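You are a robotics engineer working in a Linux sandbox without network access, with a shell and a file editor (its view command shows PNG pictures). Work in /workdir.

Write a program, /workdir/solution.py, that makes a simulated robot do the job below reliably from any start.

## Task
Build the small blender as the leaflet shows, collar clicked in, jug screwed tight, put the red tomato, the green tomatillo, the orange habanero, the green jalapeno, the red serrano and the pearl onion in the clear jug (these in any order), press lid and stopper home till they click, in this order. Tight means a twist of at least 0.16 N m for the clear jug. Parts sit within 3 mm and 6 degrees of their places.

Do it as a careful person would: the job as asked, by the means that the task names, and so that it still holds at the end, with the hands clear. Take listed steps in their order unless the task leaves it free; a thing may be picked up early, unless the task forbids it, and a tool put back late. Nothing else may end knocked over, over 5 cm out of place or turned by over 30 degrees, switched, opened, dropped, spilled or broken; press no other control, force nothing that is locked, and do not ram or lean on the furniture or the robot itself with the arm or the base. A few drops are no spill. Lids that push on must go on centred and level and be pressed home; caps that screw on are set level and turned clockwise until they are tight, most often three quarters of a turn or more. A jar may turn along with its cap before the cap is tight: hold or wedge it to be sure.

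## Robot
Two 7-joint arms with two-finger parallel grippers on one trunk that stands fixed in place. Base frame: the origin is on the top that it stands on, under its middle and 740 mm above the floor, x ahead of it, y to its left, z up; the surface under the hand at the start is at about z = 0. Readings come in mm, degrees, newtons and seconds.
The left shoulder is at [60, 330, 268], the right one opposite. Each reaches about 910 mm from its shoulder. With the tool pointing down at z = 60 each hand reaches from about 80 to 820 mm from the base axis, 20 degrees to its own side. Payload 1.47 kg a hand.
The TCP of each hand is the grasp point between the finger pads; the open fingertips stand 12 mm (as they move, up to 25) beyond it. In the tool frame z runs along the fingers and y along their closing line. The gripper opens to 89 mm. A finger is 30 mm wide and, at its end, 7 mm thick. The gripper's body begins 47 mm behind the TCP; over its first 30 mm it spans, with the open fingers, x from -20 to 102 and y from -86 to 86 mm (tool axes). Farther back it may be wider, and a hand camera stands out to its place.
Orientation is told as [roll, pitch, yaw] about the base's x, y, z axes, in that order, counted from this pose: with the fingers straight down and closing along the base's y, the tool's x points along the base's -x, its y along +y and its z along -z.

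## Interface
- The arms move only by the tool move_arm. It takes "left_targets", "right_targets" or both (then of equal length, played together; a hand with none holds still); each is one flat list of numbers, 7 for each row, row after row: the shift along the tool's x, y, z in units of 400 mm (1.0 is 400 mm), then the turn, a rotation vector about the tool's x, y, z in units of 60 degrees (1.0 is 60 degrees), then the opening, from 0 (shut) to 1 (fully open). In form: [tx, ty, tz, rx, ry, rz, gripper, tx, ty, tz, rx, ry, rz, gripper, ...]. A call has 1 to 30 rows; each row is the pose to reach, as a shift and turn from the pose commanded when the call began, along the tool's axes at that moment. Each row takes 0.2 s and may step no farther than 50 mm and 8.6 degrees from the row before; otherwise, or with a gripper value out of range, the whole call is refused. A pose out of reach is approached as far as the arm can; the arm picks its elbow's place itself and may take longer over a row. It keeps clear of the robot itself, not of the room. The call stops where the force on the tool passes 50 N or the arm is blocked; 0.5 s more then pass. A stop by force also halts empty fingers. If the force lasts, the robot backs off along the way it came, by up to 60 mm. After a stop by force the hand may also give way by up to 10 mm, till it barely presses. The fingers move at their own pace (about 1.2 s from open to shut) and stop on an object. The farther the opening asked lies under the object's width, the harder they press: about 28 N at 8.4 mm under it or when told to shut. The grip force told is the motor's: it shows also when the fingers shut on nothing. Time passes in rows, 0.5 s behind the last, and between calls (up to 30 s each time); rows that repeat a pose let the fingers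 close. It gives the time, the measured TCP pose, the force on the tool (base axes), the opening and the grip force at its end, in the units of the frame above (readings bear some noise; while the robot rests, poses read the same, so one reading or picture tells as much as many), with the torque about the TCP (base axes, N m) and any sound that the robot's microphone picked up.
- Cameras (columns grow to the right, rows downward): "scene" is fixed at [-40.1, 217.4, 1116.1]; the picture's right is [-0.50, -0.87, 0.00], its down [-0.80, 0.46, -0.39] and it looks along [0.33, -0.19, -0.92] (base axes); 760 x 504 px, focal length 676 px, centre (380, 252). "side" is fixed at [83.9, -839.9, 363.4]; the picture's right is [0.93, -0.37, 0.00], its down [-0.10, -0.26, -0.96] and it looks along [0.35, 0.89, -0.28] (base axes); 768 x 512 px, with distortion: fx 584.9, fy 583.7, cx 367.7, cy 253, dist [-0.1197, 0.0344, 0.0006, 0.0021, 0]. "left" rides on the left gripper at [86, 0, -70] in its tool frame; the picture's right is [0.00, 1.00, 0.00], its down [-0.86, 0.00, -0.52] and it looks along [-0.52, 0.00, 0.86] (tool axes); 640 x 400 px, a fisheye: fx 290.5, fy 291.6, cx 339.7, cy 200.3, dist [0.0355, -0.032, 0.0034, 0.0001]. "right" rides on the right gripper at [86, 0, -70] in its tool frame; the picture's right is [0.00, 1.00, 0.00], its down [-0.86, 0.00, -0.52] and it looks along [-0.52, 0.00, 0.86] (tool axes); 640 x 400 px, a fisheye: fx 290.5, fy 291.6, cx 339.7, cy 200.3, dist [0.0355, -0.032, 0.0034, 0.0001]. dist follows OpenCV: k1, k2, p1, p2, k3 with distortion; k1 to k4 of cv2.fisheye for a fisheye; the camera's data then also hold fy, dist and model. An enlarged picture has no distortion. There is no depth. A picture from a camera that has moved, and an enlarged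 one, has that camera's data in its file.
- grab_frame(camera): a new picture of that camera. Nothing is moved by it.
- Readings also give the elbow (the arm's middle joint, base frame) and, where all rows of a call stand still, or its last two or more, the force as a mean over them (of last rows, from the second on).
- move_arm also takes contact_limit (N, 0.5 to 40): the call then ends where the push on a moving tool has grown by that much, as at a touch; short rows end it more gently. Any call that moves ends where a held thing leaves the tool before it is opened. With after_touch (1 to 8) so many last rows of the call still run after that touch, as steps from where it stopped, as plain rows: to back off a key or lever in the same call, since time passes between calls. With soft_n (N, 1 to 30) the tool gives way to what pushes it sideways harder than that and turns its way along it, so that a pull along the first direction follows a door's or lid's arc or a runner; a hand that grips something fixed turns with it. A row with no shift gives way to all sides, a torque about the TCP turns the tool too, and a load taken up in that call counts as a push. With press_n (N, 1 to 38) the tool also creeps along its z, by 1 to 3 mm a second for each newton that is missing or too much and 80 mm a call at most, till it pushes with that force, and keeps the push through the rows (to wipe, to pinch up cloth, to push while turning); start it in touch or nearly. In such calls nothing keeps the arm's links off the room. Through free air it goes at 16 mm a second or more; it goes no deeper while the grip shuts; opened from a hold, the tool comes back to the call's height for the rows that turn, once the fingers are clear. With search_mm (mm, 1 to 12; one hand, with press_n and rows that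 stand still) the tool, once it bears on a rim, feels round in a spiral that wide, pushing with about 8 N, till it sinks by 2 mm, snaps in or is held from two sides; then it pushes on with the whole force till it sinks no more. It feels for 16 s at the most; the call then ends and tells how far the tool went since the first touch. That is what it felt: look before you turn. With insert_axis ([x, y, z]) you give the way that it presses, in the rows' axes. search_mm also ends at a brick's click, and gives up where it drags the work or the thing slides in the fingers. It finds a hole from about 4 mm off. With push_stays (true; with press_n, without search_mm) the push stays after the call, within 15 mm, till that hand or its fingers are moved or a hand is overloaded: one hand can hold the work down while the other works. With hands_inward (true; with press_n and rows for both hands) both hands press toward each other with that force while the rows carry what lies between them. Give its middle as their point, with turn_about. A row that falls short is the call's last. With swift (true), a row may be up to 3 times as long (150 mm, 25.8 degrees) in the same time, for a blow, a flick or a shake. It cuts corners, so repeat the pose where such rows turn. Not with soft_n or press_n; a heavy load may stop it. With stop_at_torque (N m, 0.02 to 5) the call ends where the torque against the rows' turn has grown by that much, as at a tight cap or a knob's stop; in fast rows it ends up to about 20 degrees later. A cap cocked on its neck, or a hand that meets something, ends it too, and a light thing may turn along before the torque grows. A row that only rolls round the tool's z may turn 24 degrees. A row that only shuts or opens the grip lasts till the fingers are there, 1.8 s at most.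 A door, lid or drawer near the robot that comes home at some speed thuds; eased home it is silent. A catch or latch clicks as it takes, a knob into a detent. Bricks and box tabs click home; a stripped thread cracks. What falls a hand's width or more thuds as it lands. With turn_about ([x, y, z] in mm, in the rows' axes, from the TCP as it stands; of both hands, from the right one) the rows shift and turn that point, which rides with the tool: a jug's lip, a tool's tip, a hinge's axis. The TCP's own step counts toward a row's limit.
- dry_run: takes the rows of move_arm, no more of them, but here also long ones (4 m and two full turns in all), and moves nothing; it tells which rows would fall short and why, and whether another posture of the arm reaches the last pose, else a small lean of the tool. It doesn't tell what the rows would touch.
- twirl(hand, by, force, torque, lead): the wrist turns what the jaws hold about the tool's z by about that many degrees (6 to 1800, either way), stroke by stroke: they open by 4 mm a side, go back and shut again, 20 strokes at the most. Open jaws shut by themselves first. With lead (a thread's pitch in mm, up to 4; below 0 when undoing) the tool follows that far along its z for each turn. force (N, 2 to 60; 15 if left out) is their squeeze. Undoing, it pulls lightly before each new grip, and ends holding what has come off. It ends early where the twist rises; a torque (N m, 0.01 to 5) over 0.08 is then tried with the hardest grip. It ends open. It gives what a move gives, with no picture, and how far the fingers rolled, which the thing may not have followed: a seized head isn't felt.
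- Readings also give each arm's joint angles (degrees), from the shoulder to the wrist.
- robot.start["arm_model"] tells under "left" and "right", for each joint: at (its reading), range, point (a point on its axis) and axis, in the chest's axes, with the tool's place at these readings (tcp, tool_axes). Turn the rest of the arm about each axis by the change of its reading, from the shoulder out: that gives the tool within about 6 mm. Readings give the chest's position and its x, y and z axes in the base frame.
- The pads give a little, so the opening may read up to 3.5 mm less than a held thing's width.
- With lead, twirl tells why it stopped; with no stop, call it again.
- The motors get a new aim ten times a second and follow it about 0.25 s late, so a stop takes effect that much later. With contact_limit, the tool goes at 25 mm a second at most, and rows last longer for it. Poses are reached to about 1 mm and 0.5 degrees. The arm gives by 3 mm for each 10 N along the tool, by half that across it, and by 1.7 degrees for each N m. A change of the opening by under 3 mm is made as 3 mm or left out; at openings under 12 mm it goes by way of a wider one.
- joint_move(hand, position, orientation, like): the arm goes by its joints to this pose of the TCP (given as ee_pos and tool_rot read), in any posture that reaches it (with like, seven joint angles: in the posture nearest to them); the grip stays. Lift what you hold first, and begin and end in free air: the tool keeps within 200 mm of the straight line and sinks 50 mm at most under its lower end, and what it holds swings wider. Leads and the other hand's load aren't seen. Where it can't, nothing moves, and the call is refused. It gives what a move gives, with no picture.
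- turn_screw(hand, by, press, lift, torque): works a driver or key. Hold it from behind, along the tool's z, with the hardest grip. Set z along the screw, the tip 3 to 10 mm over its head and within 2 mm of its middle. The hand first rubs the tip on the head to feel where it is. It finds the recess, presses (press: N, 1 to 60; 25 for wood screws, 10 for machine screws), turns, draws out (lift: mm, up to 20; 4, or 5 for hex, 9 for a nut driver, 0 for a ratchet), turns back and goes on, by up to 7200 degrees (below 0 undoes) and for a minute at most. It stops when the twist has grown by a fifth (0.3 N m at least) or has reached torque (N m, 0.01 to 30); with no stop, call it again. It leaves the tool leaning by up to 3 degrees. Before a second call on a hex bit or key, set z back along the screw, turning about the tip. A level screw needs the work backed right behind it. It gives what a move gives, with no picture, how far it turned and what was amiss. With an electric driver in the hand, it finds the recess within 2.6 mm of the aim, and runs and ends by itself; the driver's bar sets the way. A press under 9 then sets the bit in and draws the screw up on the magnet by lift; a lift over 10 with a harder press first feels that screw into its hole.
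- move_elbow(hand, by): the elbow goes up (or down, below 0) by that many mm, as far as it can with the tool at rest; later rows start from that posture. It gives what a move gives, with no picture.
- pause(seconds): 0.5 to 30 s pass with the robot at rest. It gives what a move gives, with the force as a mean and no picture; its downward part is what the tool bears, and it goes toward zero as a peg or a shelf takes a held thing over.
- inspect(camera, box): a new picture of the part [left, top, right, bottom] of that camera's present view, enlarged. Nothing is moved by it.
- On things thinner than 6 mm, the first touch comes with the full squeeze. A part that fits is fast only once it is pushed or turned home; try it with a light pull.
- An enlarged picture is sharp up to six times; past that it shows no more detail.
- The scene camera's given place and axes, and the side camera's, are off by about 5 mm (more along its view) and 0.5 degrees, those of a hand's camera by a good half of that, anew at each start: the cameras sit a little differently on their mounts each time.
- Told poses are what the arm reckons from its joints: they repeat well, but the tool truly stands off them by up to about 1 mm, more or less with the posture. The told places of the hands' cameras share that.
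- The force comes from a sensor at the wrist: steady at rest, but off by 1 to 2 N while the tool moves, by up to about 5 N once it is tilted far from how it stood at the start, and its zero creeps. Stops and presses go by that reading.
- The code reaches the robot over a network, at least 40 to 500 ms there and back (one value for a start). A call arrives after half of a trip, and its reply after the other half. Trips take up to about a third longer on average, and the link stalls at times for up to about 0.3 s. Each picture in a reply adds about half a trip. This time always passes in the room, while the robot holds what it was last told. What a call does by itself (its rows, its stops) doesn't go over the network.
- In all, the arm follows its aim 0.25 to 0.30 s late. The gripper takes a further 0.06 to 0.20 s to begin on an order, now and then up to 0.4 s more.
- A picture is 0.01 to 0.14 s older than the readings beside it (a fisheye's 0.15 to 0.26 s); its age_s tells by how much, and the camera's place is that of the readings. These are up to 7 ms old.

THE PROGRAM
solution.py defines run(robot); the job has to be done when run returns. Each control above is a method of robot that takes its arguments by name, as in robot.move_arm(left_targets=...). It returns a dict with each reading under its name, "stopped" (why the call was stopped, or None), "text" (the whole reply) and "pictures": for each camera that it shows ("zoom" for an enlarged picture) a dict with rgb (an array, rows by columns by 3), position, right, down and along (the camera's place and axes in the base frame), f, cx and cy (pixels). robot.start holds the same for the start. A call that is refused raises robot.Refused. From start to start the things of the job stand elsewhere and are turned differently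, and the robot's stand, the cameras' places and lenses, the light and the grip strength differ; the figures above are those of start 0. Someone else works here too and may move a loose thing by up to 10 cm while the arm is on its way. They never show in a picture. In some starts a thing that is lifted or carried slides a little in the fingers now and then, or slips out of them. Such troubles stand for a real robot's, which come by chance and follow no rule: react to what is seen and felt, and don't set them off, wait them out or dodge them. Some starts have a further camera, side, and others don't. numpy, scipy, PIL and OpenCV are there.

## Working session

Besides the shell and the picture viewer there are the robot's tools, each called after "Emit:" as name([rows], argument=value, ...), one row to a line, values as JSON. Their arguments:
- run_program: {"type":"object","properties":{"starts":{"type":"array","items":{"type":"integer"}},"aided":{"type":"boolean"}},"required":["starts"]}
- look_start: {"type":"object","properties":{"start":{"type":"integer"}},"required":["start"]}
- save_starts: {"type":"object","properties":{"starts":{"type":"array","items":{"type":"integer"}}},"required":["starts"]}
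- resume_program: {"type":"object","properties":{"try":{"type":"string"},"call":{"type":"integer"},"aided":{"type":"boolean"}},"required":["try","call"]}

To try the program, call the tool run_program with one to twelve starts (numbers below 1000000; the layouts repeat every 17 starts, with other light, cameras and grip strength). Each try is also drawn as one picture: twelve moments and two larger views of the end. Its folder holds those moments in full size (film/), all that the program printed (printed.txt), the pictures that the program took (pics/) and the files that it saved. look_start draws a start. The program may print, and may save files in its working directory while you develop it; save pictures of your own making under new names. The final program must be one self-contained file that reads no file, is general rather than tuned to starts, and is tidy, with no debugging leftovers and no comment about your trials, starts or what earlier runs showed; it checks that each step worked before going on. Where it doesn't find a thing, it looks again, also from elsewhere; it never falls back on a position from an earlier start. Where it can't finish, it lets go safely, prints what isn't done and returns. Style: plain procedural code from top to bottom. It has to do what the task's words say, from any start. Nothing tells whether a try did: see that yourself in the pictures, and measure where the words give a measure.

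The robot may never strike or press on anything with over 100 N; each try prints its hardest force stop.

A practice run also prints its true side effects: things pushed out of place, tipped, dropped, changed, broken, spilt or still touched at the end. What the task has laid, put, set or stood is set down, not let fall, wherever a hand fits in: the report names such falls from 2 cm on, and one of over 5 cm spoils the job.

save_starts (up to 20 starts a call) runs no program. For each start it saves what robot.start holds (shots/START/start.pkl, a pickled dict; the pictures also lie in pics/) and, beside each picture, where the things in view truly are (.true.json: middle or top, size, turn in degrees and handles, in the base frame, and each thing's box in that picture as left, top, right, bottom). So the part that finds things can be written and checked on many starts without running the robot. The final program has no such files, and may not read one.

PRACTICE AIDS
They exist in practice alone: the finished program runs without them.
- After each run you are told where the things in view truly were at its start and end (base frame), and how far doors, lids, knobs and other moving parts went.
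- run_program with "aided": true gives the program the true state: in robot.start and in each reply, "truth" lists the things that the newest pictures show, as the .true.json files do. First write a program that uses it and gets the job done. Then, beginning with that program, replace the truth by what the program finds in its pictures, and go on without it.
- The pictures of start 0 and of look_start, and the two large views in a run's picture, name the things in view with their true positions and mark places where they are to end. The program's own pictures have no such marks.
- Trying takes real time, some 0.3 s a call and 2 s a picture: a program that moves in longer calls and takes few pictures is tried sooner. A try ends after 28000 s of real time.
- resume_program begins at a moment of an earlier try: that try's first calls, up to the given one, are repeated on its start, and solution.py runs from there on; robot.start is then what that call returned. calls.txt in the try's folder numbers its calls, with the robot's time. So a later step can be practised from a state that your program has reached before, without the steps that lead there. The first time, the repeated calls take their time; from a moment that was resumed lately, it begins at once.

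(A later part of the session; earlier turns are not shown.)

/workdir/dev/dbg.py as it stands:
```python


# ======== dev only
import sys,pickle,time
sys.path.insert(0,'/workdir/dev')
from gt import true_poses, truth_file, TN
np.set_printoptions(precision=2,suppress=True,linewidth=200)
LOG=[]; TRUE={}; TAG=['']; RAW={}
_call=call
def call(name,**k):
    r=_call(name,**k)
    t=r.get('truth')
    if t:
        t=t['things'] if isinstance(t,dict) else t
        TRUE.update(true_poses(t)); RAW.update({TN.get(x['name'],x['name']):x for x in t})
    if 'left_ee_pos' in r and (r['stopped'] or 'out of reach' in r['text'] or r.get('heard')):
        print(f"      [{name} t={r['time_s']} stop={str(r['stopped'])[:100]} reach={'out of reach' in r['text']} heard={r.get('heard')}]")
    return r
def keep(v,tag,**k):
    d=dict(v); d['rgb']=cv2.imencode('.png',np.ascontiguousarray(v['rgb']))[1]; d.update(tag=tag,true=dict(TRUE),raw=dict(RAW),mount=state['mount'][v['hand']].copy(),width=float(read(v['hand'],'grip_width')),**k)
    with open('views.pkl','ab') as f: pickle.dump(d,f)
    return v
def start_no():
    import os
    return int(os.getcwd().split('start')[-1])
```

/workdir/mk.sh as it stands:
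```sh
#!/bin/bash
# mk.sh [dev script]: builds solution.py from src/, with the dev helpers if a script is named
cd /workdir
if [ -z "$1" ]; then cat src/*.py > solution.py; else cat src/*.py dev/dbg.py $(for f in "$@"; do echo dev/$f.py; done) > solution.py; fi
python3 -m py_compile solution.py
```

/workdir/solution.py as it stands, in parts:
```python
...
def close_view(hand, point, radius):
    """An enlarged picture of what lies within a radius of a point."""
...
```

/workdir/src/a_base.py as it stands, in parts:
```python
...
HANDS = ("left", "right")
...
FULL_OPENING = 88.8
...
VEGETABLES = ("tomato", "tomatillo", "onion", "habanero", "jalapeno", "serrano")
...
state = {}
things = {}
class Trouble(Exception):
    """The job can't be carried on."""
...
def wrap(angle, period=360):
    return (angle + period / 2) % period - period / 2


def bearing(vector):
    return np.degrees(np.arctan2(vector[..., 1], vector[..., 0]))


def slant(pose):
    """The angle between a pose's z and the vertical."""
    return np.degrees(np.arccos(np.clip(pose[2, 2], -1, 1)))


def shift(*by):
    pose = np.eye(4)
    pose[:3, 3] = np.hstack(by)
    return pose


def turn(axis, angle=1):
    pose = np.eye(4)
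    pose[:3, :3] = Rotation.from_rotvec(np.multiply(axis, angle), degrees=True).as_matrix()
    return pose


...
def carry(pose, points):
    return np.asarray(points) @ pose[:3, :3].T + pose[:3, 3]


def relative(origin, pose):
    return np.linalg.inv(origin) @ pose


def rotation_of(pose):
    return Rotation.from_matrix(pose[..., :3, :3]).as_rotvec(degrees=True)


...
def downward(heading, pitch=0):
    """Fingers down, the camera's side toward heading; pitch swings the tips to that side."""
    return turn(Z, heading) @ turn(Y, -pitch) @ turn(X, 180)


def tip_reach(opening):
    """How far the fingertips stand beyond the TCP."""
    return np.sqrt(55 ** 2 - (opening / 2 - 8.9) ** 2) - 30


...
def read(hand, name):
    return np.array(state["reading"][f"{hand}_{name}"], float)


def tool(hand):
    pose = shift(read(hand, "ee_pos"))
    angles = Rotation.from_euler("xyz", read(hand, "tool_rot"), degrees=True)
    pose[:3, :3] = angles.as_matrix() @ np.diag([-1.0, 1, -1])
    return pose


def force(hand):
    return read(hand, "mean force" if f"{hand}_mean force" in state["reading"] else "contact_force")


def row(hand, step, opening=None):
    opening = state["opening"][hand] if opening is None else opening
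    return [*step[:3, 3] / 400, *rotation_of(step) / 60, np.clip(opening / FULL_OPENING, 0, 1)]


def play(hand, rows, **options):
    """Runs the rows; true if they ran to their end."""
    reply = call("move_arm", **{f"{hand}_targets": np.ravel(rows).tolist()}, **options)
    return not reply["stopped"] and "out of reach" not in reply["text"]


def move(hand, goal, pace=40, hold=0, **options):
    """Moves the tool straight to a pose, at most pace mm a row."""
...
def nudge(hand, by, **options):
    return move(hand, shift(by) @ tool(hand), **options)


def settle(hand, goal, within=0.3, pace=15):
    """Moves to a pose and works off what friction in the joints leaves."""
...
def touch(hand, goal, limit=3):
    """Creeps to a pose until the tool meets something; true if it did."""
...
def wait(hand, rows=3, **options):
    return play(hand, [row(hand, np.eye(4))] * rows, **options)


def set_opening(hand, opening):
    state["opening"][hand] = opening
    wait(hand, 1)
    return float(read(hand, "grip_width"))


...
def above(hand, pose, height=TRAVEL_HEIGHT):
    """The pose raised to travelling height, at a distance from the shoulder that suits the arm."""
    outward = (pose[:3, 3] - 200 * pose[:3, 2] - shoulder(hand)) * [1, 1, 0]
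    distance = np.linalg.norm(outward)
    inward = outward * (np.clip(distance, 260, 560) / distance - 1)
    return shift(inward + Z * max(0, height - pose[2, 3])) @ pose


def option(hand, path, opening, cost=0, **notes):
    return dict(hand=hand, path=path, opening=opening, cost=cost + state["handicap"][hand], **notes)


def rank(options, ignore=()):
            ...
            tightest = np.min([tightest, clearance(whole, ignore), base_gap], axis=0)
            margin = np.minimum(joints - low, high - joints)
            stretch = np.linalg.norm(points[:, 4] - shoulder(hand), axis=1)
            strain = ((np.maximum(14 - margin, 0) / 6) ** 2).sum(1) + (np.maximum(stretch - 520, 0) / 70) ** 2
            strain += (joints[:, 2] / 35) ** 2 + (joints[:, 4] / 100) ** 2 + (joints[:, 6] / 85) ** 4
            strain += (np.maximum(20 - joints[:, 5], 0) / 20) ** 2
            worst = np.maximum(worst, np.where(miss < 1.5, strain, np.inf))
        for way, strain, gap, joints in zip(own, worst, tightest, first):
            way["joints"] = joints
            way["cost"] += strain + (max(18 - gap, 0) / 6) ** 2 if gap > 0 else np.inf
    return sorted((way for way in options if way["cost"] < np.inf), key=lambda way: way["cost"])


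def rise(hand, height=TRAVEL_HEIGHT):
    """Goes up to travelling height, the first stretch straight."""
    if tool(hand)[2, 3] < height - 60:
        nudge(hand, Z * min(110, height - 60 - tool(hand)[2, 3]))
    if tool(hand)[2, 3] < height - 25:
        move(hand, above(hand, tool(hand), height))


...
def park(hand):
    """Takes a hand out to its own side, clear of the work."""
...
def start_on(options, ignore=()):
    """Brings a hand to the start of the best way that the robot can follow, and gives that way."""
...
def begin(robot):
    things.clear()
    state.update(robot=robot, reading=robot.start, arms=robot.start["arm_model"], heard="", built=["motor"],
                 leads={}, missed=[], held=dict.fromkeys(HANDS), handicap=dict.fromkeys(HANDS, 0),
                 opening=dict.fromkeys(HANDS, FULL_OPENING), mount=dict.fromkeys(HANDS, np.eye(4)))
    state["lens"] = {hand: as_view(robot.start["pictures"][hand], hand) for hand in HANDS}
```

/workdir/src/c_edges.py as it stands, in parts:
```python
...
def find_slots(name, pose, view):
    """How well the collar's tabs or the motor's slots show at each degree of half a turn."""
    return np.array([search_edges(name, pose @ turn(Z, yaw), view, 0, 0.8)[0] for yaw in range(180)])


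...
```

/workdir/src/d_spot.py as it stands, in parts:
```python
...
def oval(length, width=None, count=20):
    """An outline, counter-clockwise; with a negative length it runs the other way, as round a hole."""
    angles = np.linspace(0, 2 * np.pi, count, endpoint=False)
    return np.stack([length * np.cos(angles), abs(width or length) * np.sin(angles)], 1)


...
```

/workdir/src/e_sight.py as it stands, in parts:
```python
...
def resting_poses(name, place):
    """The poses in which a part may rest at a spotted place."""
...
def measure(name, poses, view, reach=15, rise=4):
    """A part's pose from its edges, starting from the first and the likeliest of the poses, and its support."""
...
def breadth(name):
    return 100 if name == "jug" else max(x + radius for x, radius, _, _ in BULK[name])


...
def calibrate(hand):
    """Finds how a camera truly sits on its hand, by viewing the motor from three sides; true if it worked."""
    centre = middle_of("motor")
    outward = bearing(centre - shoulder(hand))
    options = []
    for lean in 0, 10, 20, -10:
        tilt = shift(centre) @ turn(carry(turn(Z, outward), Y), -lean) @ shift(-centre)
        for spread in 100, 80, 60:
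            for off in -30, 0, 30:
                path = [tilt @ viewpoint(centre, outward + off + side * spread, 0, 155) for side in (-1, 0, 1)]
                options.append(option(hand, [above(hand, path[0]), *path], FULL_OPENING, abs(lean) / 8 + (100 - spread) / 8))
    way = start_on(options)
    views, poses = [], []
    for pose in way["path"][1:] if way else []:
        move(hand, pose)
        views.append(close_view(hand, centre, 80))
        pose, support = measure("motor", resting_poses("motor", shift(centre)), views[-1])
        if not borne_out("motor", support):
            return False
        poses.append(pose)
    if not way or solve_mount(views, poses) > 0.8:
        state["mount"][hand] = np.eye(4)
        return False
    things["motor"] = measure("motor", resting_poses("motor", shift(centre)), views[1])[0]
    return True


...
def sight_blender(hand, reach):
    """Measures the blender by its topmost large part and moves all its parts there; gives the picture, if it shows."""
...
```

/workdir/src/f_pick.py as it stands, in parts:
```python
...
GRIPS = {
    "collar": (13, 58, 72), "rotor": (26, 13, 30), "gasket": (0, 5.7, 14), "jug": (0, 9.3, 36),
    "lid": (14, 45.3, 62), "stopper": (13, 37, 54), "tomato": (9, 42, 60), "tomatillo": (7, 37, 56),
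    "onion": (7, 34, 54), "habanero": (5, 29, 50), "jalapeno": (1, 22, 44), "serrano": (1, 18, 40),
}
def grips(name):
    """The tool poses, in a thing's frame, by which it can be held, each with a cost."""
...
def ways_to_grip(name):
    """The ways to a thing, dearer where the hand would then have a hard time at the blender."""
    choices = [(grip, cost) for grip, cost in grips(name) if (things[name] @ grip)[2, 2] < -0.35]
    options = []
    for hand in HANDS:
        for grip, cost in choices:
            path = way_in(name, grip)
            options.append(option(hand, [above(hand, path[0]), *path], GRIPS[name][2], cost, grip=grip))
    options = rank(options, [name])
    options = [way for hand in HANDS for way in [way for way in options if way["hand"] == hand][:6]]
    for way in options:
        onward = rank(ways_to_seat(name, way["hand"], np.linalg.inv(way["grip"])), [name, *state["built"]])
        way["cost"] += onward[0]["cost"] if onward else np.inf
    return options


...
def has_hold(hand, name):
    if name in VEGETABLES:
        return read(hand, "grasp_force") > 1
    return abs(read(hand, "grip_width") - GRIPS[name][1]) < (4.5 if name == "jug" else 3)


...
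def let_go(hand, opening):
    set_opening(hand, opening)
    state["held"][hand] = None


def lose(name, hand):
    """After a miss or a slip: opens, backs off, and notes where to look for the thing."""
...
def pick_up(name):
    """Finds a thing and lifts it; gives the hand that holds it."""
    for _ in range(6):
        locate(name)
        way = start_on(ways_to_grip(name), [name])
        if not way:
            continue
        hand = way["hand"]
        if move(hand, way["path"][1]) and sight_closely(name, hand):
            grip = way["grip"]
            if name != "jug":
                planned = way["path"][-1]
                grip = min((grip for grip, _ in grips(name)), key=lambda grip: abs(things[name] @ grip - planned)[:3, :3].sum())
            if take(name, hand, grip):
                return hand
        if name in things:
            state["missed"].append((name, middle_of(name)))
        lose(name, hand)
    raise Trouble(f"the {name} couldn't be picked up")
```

```bash
cd /workdir && python3 - <<'E'
s=open('src/a_base.py').read()
s=s.replace('''            way["joints"] = joints
            way["cost"] += strain + (max(18 - gap, 0) / 6) ** 2 if gap > 0 else np.inf
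    return sorted((way for way in options if way["cost"] < np.inf), key=lambda way: way["cost"])
''','''            way["joints"] = joints
            way["total"] = way["cost"] + strain + (max(18 - gap, 0) / 6) ** 2 if gap > 0 else np.inf
    return sorted((way for way in options if way["total"] < np.inf), key=lambda way: way["total"])
''')
open('src/a_base.py','w').write(s)
s=open('src/f_pick.py').read()
s=s.replace('onward[0]["cost"]','onward[0]["total"]')
s=s.replace('''            grip = way["grip"]
            if name != "jug":
                planned = way["path"][-1]
                grip = min((grip for grip, _ in grips(name)), key=lambda grip: abs(things[name] @ grip - planned)[:3, :3].sum())
''','''            grip = min((grip for grip, _ in grips(name)),
                       key=lambda grip: np.linalg.norm((things[name] @ grip - way["path"][-1]) * [50, 50, 50, 1]))
''')
open('src/f_pick.py','w').write(s)
s=open('src/e_sight.py').read()
s=s.replace('''    things["motor"] = measure("motor", resting_poses("motor", shift(centre)), views[1])[0]
    return True
''','''    poses = [measure("motor", [shift(*centre[:2], 0)], view)[0] for view in views]
    slots = sum(find_slots("slots", pose, view) for pose, view in zip(poses, views))
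    things["motor"] = shift(*np.mean(poses, axis=0)[:2, 3], 0) @ turn(Z, slots.argmax())
    return True
''')
s+='''

def sight_load(hand, view):
    """Measures how a part lies in the fingers."""
    name, held = state["held"][hand]
    pose, support = measure(name, [view["tool"] @ held], view, 5, 2)
    if support > 0.35:
        if name == "collar":
            pose = pose @ turn(Z, -rotation_of(relative(view["tool"] @ held, pose))[2])
        state["held"][hand] = name, relative(view["tool"], pose)
'''
open('src/e_sight.py','w').write(s)
E
cat > src/g_place.py <<'E'


# ---------------------------------------------------------------- setting in place

# Heights over the table of a part's foot: when let go, when just clear of its seat, and while it is lined up.
SEATS = {"collar": (93, 106, 135), "rotor": (86, 104, 135), "gasket": (113, 120, 145), "jug": (109, 116, 140),
         "lid": (247, 257, 315), "stopper": (266, 278, 305)}
RIM_HEIGHT = 253.3


def axis_point(height):
    """A point on the blender's axis, taken from the part that is nearest to that height."""
    name = next(name for name in ("lid", "jug", "motor") if name in state["built"])
    return np.array([*carry(things[name], Z * (height - things[name][2, 3]))[:2], height])


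def seat_for(name, held, yaw):
    """The tool's pose when a thing is where it is to be let go."""
    if name in VEGETABLES:
        return shift(axis_point(RIM_HEIGHT - 29)) @ downward(yaw)
    return shift(axis_point(SEATS[name][0])) @ turn(Z, yaw + bearing(things["motor"][:3, 0])) @ np.linalg.inv(held)


def orbited(pose, by):
    centre = axis_point(pose[2, 3])
    return shift(centre) @ turn(Z, by) @ shift(-centre) @ pose


def ways_to_seat(name, hand, held):
    options = []
    for yaw in (0, 180) if name == "collar" else range(0, 360, 15):
        pose = seat_for(name, held, yaw)
        hover = shift(0, 0, 90 if name in VEGETABLES else SEATS[name][2] - SEATS[name][0]) @ pose
        path = [above(hand, hover), hover, pose] + [orbited(pose, by) for by in (-35, -70) if name == "jug"]
        options.append(option(hand, path, GRIPS[name][1], yaw=yaw))
    return options


def bring(name, hand):
    """Carries a thing over its seat and gives the tool's pose for letting it go; None if it slipped out."""
    for _ in range(4):
        way = start_on(ways_to_seat(name, hand, state["held"][hand][1]), state["built"])
        before = axis_point(0)
        if not has_hold(hand, name):
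            return None
        if not way or not sight_blender(hand, 110) or np.linalg.norm(axis_point(0) - before) > 15:
            continue
        if name not in VEGETABLES:
            move(hand, shift(axis_point(0) - before) @ way["path"][1])
            view = sight_blender(hand, 5)
            if not view:
                continue
            sight_load(hand, close_view(hand, carry(tool(hand) @ state["held"][hand][1], Z * (75 if name == "jug" else 12)),
                                        breadth(name) + 20))
        return seat_for(name, state["held"][hand][1], way["yaw"]) if has_hold(hand, name) else None
    raise Trouble(f"the {name} couldn't be lined up with the blender")


def hops(rings):
    """Small sideways offsets, nearest first."""
    return [np.zeros(2)] + [offset for ring in range(1, rings + 1) for offset in oval(0.9 * ring, count=2 + 4 * ring)]


def lower(name, hand, goal):
    """Lowers a part onto its seat, lifting and trying beside it while it lands on an edge; true once it is in."""
    rest, clear, _ = SEATS[name]
    for offset in hops(4 if name == "jug" else 2):
        aim = shift(offset, 0) @ goal
        settle(hand, shift(0, 0, clear - rest) @ aim)
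        touch(hand, shift(0, 0, -3) @ aim)
        if not has_hold(hand, name):
            return False
        if tool(hand)[2, 3] < goal[2, 3] + {"gasket": 5, "jug": 2}.get(name, 2.5) and (name != "jug" or catch_thread(hand)):
            return True
    return False


def put_in(name):
    """Takes a thing to its place in the blender and lets go of it there; gives the hand, still at that place."""
    for _ in range(4):
        hand = pick_up(name)
        goal = bring(name, hand)
        if goal is not None and name in VEGETABLES:
            move(hand, shift(0, 0, 50) @ goal)
            touch(hand, goal, 4)
            if has_hold(hand, name) and tool(hand)[2, 3] < goal[2, 3] + 15:
                let_go(hand, state["opening"][hand] + 6)
                state["built"].append(name)
                return hand
        elif goal is not None and lower(name, hand, goal):
            things[name] = tool(hand) @ state["held"][hand][1]
            nudge(hand, Z * (2 if name == "gasket" else 0.5))
            let_go(hand, GRIPS[name][1] + {"gasket": 5.5, "jug": 22}.get(name, 11))
            state["built"].append(name)
            return hand
        if has_hold(hand, name):
            raise Trouble(f"the {name} wouldn't go into its place")
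        lose(name, hand)
    raise Trouble(f"the {name} kept slipping out of the hand")


def withdraw(hand):
    """Backs the empty hand out along its fingers and opens it in free air."""
    move(hand, tool(hand) @ shift(0, 0, -60), 15)
    rise(hand)
    set_opening(hand, FULL_OPENING)


def press_home(name, hand, height, opening):
    """Presses a part's face at that height down with the fingertips, harder step by step, until it clicks."""
    heading = bearing(tool(hand)[:3, 0])
    nudge(hand, 30 * Z, pace=10)
    set_opening(hand, opening)
    for off in 0, 40, -40:
        pose = shift(axis_point(height + tip_reach(opening))) @ downward(heading + off)
        move(hand, shift(0, 0, 28) @ pose)
        settle(hand, shift(0, 0, 8) @ pose)
        touch(hand, shift(0, 0, -2) @ pose)
        state["heard"] = ""
        for push in range(6, 37, 5):
            wait(hand, 4, press_n=push, soft_n=2)
            if "snap" in state["heard"] or "click" in state["heard"]:
                return withdraw(hand)
        nudge(hand, 28 * Z, pace=5)
    raise Trouble(f"the {name} didn't click home")


# ---------------------------------------------------------------- screwing the jug on

def twist(hand):
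    """The torque with which the jug resists a clockwise turn, in N m, plus the sensor's offset."""
    lever = (tool(hand)[:3, 3] - axis_point(RIM_HEIGHT)) / 1000
    return (read(hand, "ft_torque") + np.cross(lever, read(hand, "contact_force")))[2]


def orbit(hand, by, **options):
    """Turns the held jug about its axis, pressing it down lightly and giving way sideways."""
    start = tool(hand)
    up, count = start[2, :3], int(abs(by) / 4.01) + 1
    rows = [row(hand, turn(up, by * min(i / count, 1))) for i in range(1, count + 3)]
    centre = carry(np.linalg.inv(start), axis_point(112))
    play(hand, rows, turn_about=centre.tolist(), insert_axis=(-up).tolist(), press_n=2, soft_n=2, **options)
    return rotation_of(tool(hand) @ np.linalg.inv(start))[2]


def catch_thread(hand):
    """Gives the jug a first part turn and tries it with a light pull; true if the thread holds it."""
    turned = sum(orbit(hand, -20, stop_at_torque=0.2) for _ in range(3))
    pose = tool(hand)
    if touch(hand, shift(0, 0, 7) @ pose, 4):
        move(hand, pose, 2, hold=1)
        return True
    move(hand, orbited(tool(hand), -turned / 2))
    move(hand, orbited(tool(hand), -turned / 2))
    return False


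def rim_pinch(around, heading):
    return things["jug"] @ turn(Z, around) @ shift(49.8, 0, 147.3) @ turn(Y, 5) @ downward(heading)


def screw_tight():
    """Turns the jug clockwise by its rim, stroke by stroke, until the twist shows that it is tight."""
    for _ in range(6):
        options = []
        for around in range(40, 321, 20):
            for heading in 90, -90:
                pose = rim_pinch(around, heading)
                path = [shift(0, 0, 70) @ pose, *(orbited(pose, -by) for by in range(0, 141, 35))]
                options += [option(hand, [above(hand, path[0]), *path], 30, pinch=(around, heading)) for hand in HANDS]
        way = start_on(options, state["built"])
        hand = way and way["hand"]
        if not way or not sight_blender(hand, 110):
            continue
        move(hand, shift(0, 0, 70) @ rim_pinch(*way["pinch"]))
        sight_blender(hand, 5)
        set_opening(hand, 30)
        settle(hand, shift(0, 0, 25) @ rim_pinch(*way["pinch"]), 0.6)
        blocked = touch(hand, rim_pinch(*way["pinch"]))
        wait(hand)
        offset, turned, torque = twist(hand), 0, 0
        if not blocked and 3 < set_opening(hand, 0) < 9:
            for _ in range(24):
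                by = orbit(hand, -4 if torque > 0.1 else -20, stop_at_torque=0.12)
                things["jug"] = orbited(things["jug"], by)
                turned, torque = turned - by, twist(hand) - offset
                if torque > 0.27 or (turned > 125 and torque < 0.1) or turned > 170:
                    break
        set_opening(hand, 30)
        withdraw(hand)
        if torque > 0.27:
            return
    raise Trouble("the jug didn't come tight")
E
cat > src/h_run.py <<'E'


# ---------------------------------------------------------------- the job

def fit_collar():
    press_home("collar", put_in("collar"), 97, 6)


def fit_rotor():
    withdraw(put_in("rotor"))


def fit_gasket():
    hand = put_in("gasket")
    nudge(hand, 40 * Z, pace=8)
    withdraw(hand)


def fit_jug():
    withdraw(put_in("jug"))
    screw_tight()


def add_vegetable(name):
    withdraw(put_in(name))


def fit_lid():
    press_home("lid", put_in("lid"), 260, 62)


def fit_stopper():
    press_home("stopper", put_in("stopper"), 290, 6)


def put_back(hand):
    """Sets what a hand still holds down where it came from."""
    name = state["held"][hand][0]
    rise(hand)
    hover = shift(0, 0, 40) @ state["origin"]
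    if start_on([option(hand, [above(hand, hover), hover], GRIPS[name][1])]):
        move(hand, hover)
        touch(hand, shift(0, 0, -5) @ state["origin"])
        lose(name, hand)


def run(robot):
    begin(robot)
    steps = [("looking the table over", get_bearings), ("clicking the collar in", fit_collar),
             ("setting the rotor in", fit_rotor), ("laying the gasket in", fit_gasket), ("screwing the jug on", fit_jug),
             *((f"putting the {name} in", lambda name=name: add_vegetable(name)) for name in VEGETABLES),
             ("pressing the lid home", fit_lid), ("pressing the stopper home", fit_stopper)]
    try:
        while steps:
            steps[0][1]()
            steps.pop(0)
        print("The blender is built, filled and closed.")
    except (Trouble, robot.Refused) as trouble:
        print(f"Stopped because {trouble}. Not done: {', '.join(what for what, _ in steps)}.")
    for hand in HANDS:
        if state["held"][hand]:
            put_back(hand)
        park(hand)
E
cat > dev/log.py <<'E'
# logging wrappers (dev only)
import functools,traceback
def T(): return state['reading']['time_s']
def _mid(n,P): return carry(P,[0,0,{'jug':75,'motor':92}.get(n,12)])
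def _err(n,P):
    if n not in TRUE or P is None: return ''
    t=RAW[n]
    if n=='jug': return f"ctr-err {carry(P,[23,0,74.7])-t['centre']} yaw {wrap(bearing(P[:,0])-t['yaw']):.0f} tilt {slant(P):.1f}/{t['tilt']}"
    return f"err {_mid(n,P)-_mid(n,TRUE[n])} tilt {slant(P):.1f}/{t['tilt']}"+(f" yaw {wrap(bearing(P[:,0])-t['yaw'],180):.0f}" if n in('collar','motor','jalapeno','serrano') else '')
def _tr(n):
    t=RAW.get(n); return f"TRUE {n} {t['centre']} yaw {t['yaw']} tilt {t['tilt']} z {t['foot_top_z']}" if t and 'centre' in t else ''
def logged(name,before=None,after=None):
    f=globals()[name]
    @functools.wraps(f)
    def g(*a,**k):
        TAG.append(name+' '+' '.join(x for x in a if isinstance(x,str)))
        if before: before(*a,**k)
        try: r=f(*a,**k)
        finally: tag=TAG.pop()
        if after:
            try: s=after(r,*a,**k)
            except Exception as e: s=f'logerr {e!r}'
            if s is not None: print(f"{T():6.0f} {'  '*(len(TAG)-1)}{tag}: {s}")
        return r
    globals()[name]=g
NV=[0]
def _keep(r,*a,**k):
    NV[0]+=1; keep(r,TAG[-1],no=NV[0],things={k:v.copy() for k,v in things.items()},t=T())
logged('close_view',after=_keep); logged('wide_view',after=_keep)
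logged('survey',after=lambda r,*a:' '.join(f"{n[:4]}:"+','.join('%d'%np.linalg.norm((p-_mid(n,TRUE[n]))[:2]) for p in L[:2]) for n,L in sorted(state['leads'].items()) if n in TRUE and n!='leaflet'))
logged('measure',after=lambda r,n,*a,**k:f"#{NV[0]} sup {r[1]:.2f} {_err(n,r[0])}")
logged('sight',after=lambda r,n,*a,**k:f"#{NV[0]} {r} {_err(n,things.get(n))}" if n in VEGETABLES or not r else None)
logged('sight_closely'); logged('sight_load'); logged('sight_blender')
logged('solve_mount',after=lambda r,*a:f"{r:.2f}")
logged('calibrate',after=lambda r,h:f"{r} {_err('motor',things['motor'])}")
logged('swing',after=lambda r,h,p,j:None if r else f'refused {p[:3,3]} {j}')
logged('reaches',after=lambda r,*a:None if r else 'falls short')
logged('start_on',after=lambda r,o,*a:'NO WAY of %d'%len(o) if not r else (f"{r['hand']} total {r['total']:.1f} { {k:r[k] for k in r if k in ('yaw','pinch')} } z-axis {r['path'][-1][:3,2]} x-axis {r['path'][-1][:3,0]}" if len(r['path'])>1 else None))
logged('take',after=lambda r,n,h,g:f"{r} w={read(h,'grip_width')} f={read(h,'grasp_force')} {_tr(n)}")
logged('touch',after=lambda r,h,g,*a:f"{r} short {tool(h)[:3,3]-g[:3,3]} F {force(h)} "+(_tr(state['held'][h][0]) if state['held'][h] else ''))
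logged('orbit',after=lambda r,h,by,**k:f"{r:.1f} twist {twist(h):.3f} F {force(h)} z {tool(h)[2,3]:.1f} {_tr('jug')} m {RAW.get('motor',{}).get('yaw')}")
for _n in('bring','lower','catch_thread'): logged(_n,after=lambda r,*a:str(r is not None and r is not False))
logged('lose',after=lambda r,n,h:_tr(n)); logged('pick_up'); logged('locate')
logged('put_in',after=lambda r,n:_tr(n)); logged('press_home',after=lambda r,n,*a:_tr(n)); logged('screw_tight',after=lambda r:_tr('jug')+_tr('gasket'))
def _snap(n):
    def b(*a,**k):
        with open('states.pkl','ab') as f: pickle.dump((n+' '+' '.join(x for x in a if isinstance(x,str)),T(),{k:v for k,v in state.items() if k not in('robot','reading')},dict(things)),f)
    return b
for _n in('fit_collar','fit_rotor','fit_gasket','fit_jug','screw_tight','add_vegetable','fit_lid','fit_stopper'): logged(_n,before=_snap(_n),after=lambda r,*a:'done '+' | '.join(_tr(n) for n in state['built'][-1:]))
E
sed -i "s/    if 'left_ee_pos' in r and (r\['stopped'\] or/    if 'left_ee_pos' in r and ((r['stopped'] and not ('contact_limit' in k and 'force on th' in r['stopped'])) or/" dev/dbg.py
./mk.sh log && wc -l solution.py
```

```text
1397 solution.py
```

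Emit:
run_program(starts=[1,4], aided=true)

```text
start 1: the program ran to its end; ended at 384 s after 252 calls; force stops 0; side effects: none; picture: runs/035_start1/film.png
truly, at the start (base frame, mm): teal motor unit middle [402.0, -176.0, 52.0], turned 10.0 degrees; steel rotor middle [468.0, 58.0, 27.0], turned 179.0 degrees; red gasket middle [295.0, 72.0, 18.0], turned -89.0 degrees; black jug collar middle [203.0, 32.0, 10.0], turned -56.0 degrees; clear jug middle [456.0, 194.0, 44.0], turned -78.0 degrees; red tomato middle [264.0, -424.0, 26.0], turned 103.0 degrees; mini jug top [494.0, 225.0, 50.0], turned -78.0 degrees; green tomatillo middle [232.0, -488.0, 23.0], turned 103.0 degrees; orange habanero middle [326.0, -455.0, 23.0], turned 103.0 degrees; green jalapeno middle [399.0, -491.0, 16.0], turned 161.0 degrees; red serrano middle [368.0, -555.0, 14.0], turned 142.0 degrees; pearl onion middle [295.0, -519.0, 24.0], turned 63.0 degrees; teal jug lid middle [214.0, -603.0, 22.0], turned -117.0 degrees; black lid stopper middle [339.0, -644.0, 20.0], turned -117.0 degrees; blender leaflet middle [630.0, -158.0, 133.0], turned -90.0 degrees; yellow prep board middle [376.0, 88.0, 10.0], turned -89.0 degrees
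truly, at the end (base frame, mm): teal motor unit middle [402.0, -176.0, 52.0], turned 10.0 degrees; steel rotor middle [402.0, -174.0, 105.0], turned 160.0 degrees; red gasket middle [295.0, 68.0, 18.0], turned -103.0 degrees; black jug collar middle [402.0, -173.0, 102.0], turned 11.0 degrees; clear jug middle [457.0, 194.0, 45.0], turned -78.0 degrees; red tomato middle [264.0, -424.0, 26.0], turned 103.0 degrees; mini jug top [495.0, 224.0, 51.0], turned -78.0 degrees; green tomatillo middle [232.0, -488.0, 23.0], turned 103.0 degrees; orange habanero middle [326.0, -455.0, 23.0], turned 103.0 degrees; green jalapeno middle [399.0, -491.0, 16.0], turned 161.0 degrees; red serrano middle [368.0, -555.0, 14.0], turned 142.0 degrees; pearl onion middle [295.0, -519.0, 24.0], turned 63.0 degrees; teal jug lid middle [214.0, -603.0, 22.0], turned -117.0 degrees; black lid stopper middle [339.0, -644.0, 20.0], turned -117.0 degrees; grey prep board middle [302.0, -563.0, 4.0], turned -117.0 degrees; striped tortilla cloth middle [330.0, 358.0, 18.0], its own corners [[436.0, 322.0, 4.0], [384.0, 402.0, 7.0], [282.0, 331.0, 8.0], [367.0, 354.0, 22.0]], 19% lying open
 touch right: False short [ 0.24 -0.16  2.26] F [0.  0.5 2.4] TRUE rotor [402.0, -174.0, 105.0] yaw 160.0 tilt 0 z [86.0, 124.0]
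   300     lower rotor right: True
   303   put_in rotor: TRUE rotor [402.0, -174.0, 105.0] yaw 160.0 tilt 0 z [86.0, 123.0]
   309 fit_rotor : done TRUE rotor [402.0, -174.0, 105.0] yaw 160.0 tilt 0 z [86.0, 123.0]
   315           measure gasket: #27 sup 0.80 err [-0.3  -0.58 -0.49] tilt 0.3/0
   324       start_on : right total 3.2 {} z-axis [ 0.24  0.4  -0.88] x-axis [0.44 0.77 0.47]
   328         measure gasket: #28 sup 0.94 err [-0.89 -0.67  0.19] tilt 0.1/0
   336         touch right: True short [0.44 0.08 0.95] F [ 0.3 -0.5  0.3] 
   341       take gasket right: True w=4.5 f=25.7 TRUE gasket [291.0, 67.0, 143.0] yaw -102.0 tilt 0 z [141.0, 145.0]
   345       start_on : right total 0.4 {'yaw': 300} z-axis [ 0.46  0.09 -0.88] x-axis [0.87 0.16 0.47]
   347         measure motor: #29 sup 0.49 err [-0.15 -1.91 -0.21] tilt 0.0/0 yaw 1
   347         measure motor: #29 sup 0.27 err [15.56  3.61 -0.04] tilt 0.0/0 yaw 1
   348       start_on : right total 0.4 {'yaw': 300} z-axis [ 0.46  0.09 -0.88] x-axis [0.87 0.16 0.47]
   350         measure motor: #30 sup 0.50 err [-0.14 -1.9  -0.23] tilt 0.0/0 yaw 1
   354         measure motor: #31 sup 0.32 err [ 5.52  3.73 -0.23] tilt 0.0/0 yaw 1
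   358       start_on : right total 0.4 {'yaw': 300} z-axis [ 0.46  0.09 -0.88] x-axis [0.87 0.16 0.47]
   359         measure motor: #32 sup 0.49 err [-0.15 -1.97 -0.3 ] tilt 0.0/0 yaw 1
   359         measure motor: #32 sup 0.28 err [15.4  3.8  0. ] tilt 0.0/0 yaw 1
   361       start_on : right total 0.4 {'yaw': 300} z-axis [ 0.46  0.09 -0.88] x-axis [0.87 0.16 0.47]
   362         measure motor: #33 sup 0.49 err [-0.16 -1.98 -0.3 ] tilt 0.0/0 yaw 1
   362         measure motor: #33 sup 0.27 err [15.28  3.9   0.01] tilt 0.0/0 yaw 1
Stopped because the gasket couldn't be lined up with the blender. Not done: laying the gasket in, screwing the jug on, putting the tomato in, putting the tomatillo in, putting the onion in, putting the habanero in, putting the jalapeno in, putting the serrano in, pressing the lid home, pressing the stopper home.
   365 start_on : right total 1.9 {} z-axis [ 0.24  0.41 -0.88] x-axis [0.45 0.76 0.47]
   372 touch right: True short [2.7 0.5 5.2] F [ 0.2 -1.   0.2] TRUE gasket [295.0, 68.0, 18.0] yaw -103.0 tilt 0 z [16.0, 20.0]
   380 lose gasket right: TRUE gasket [295.0, 68.0, 18.0] yaw -103.0 tilt 0 z [16.0, 20.0]

start 4: the program ran to its end; ended at 608 s after 425 calls; force stops 0; side effects: none; picture: runs/035_start4/film.png
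truly, at the start (base frame, mm): teal motor unit middle [324.0, 84.0, 52.0], turned -179.0 degrees; steel rotor middle [437.0, 295.0, 27.0], turned -40.0 degrees; red gasket middle [288.0, 330.0, 18.0], turned -90.0 degrees; black jug collar middle [318.0, 247.0, 18.0], turned -109.0 degrees; clear jug middle [431.0, 444.0, 44.0], turned 2.0 degrees; red tomato middle [476.0, -370.0, 26.0], turned -17.0 degrees; mini jug top [408.0, 487.0, 50.0], turned 2.0 degrees; green tomatillo middle [437.0, -309.0, 23.0], turned -17.0 degrees; orange habanero middle [418.0, -408.0, 23.0], turned -17.0 degrees; green jalapeno middle [351.0, -452.0, 16.0], turned 41.0 degrees; red serrano middle [311.0, -393.0, 14.0], turned 22.0 degrees; pearl onion middle [379.0, -349.0, 24.0], turned -57.0 degrees; teal jug lid middle [347.0, -236.0, 22.0], turned 123.0 degrees; black lid stopper middle [248.0, -324.0, 20.0], turned 123.0 degrees; yellow prep board middle [370.0, 345.0, 10.0], turned -90.0 degrees; blender leaflet middle [628.0, 102.0, 133.0], turned -91.0 degrees
truly, at the end (base frame, mm): teal motor unit middle [307.0, 73.0, 52.0], turned 160.0 degrees; steel rotor middle [306.0, 70.0, 105.0], turned -76.0 degrees; red gasket middle [306.0, 71.0, 103.0], turned -147.0 degrees; black jug collar middle [306.0, 70.0, 102.0], turned 159.0 degrees; clear jug middle [298.0, 90.0, 181.0], turned 110.0 degrees; red tomato middle [476.0, -370.0, 26.0], turned -17.0 degrees; mini jug top [306.0, 70.0, 137.0], turned 110.0 degrees; green tomatillo middle [437.0, -309.0, 23.0], turned -17.0 degrees; orange habanero middle [418.0, -408.0, 23.0], turned -17.0 degrees; green jalapeno middle [351.0, -452.0, 16.0], turned 41.0 degrees; red serrano middle [311.0, -393.0, 14.0], turned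 22.0 degrees; pearl onion middle [379.0, -349.0, 24.0], turned -57.0 degrees; teal jug lid middle [347.0, -236.0, 22.0], turned 123.0 degrees; black lid stopper middle [248.0, -324.0, 20.0], turned 123.0 degrees; striped tortilla cloth middle [330.0, 608.0, 18.0], its own corners [[436.0, 572.0, 4.0], [384.0, 652.0, 7.0], [282.0, 581.0, 8.0], [367.0, 604.0, 22.0]], 19% lying open; yellow prep board middle [370.0, 345.0, 10.0], turned -90.0 degrees
truly, parts that move: window handle turns from 0 (shut) to 90 (open) degrees: 0 at the start, 0 to 0 on the way, 0 at the end
 left: -20.3 twist -0.006 F [-3.13 -3.29  3.14] z 253.9 TRUE jug [291.0, 90.0, 183.0] yaw 148.0 tilt 3 z [105.0, 261.0] m 161.0
   481       orbit left: -20.1 twist 0.147 F [ 0.43 -4.2   2.29] z 253.1 TRUE jug [297.0, 98.0, 183.0] yaw 128.0 tilt 4 z [103.0, 263.0] m 160.0
   483       orbit left: -4.3 twist 0.096 F [-0.18 -3.37  1.59] z 252.9 TRUE jug [298.0, 98.0, 182.0] yaw 123.0 tilt 3 z [103.0, 262.0] m 160.0
   494       start_on : left total 0.4 {'pinch': (180, 90)} z-axis [ 0.07  0.06 -1.  ] x-axis [-0.39 -0.92 -0.08]
   496         measure jug: #37 sup 0.34 ctr-err [17.52 18.83 -1.75] yaw 4 tilt 5.3/0
   499         measure jug: #38 sup 0.24 ctr-err [20.67 18.27 -1.81] yaw 3 tilt 5.0/0
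   509       touch left: True short [-0.05 -0.04 26.34] F [ 1.6 -0.5  1.8] 
   518       start_on : left total 0.4 {'pinch': (180, 90)} z-axis [ 0.07  0.06 -1.  ] x-axis [-0.38 -0.92 -0.08]
   519         measure jug: #39 sup 0.37 ctr-err [15.75 17.01 -1.92] yaw 7 tilt 4.8/0
   522         measure jug: #40 sup 0.27 ctr-err [15.5  15.02 -1.7 ] yaw 5 tilt 5.3/0
   532       touch left: True short [-0.35 -0.4  26.58] F [ 1.3 -0.6  2.2] 
   542       start_on : left total 0.5 {'pinch': (180, 90)} z-axis [ 0.07  0.06 -1.  ] x-axis [-0.35 -0.93 -0.08]
   543         measure jug: #41 sup 0.37 ctr-err [15.41 18.18 -1.87] yaw 7 tilt 4.2/0
   546         measure jug: #42 sup 0.28 ctr-err [15.42 15.16 -2.68] yaw 6 tilt 5.3/0
   552       touch left: True short [ 0.3  -0.31 25.21] F [-0.9  0.3  0.8] 
   562       start_on : left total 0.5 {'pinch': (180, 90)} z-axis [ 0.07  0.06 -1.  ] x-axis [-0.36 -0.93 -0.08]
   563         measure jug: #43 sup 0.37 ctr-err [14.63 17.14 -2.04] yaw 10 tilt 4.0/0
   566         measure jug: #44 sup 0.23 ctr-err [17.29 18.24 -2.31] yaw 10 tilt 4.7/0
   573       touch left: True short [-0.32 -0.22 24.54] F [-1.   0.4  0.1] 
   583       start_on : left total 0.5 {'pinch': (180, 90)} z-axis [ 0.07  0.07 -1.  ] x-axis [-0.33 -0.94 -0.08]
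   584         measure jug: #45 sup 0.38 ctr-err [14.47 18.24 -1.89] yaw 10 tilt 4.5/0
   587         measure jug: #46 sup 0.23 ctr-err [17.72 18.58 -2.2 ] yaw 10 tilt 5.4/0
   597       touch left: True short [ 1.16  0.24 26.48] F [-0.5  0.3  2.4] 
Stopped because the jug didn't come tight. Not done: screwing the jug on, putting the tomato in, putting the tomatillo in, putting the onion in, putting the habanero in, putting the jalapeno in, putting the serrano in, pressing the lid home, pressing the stopper home.
```

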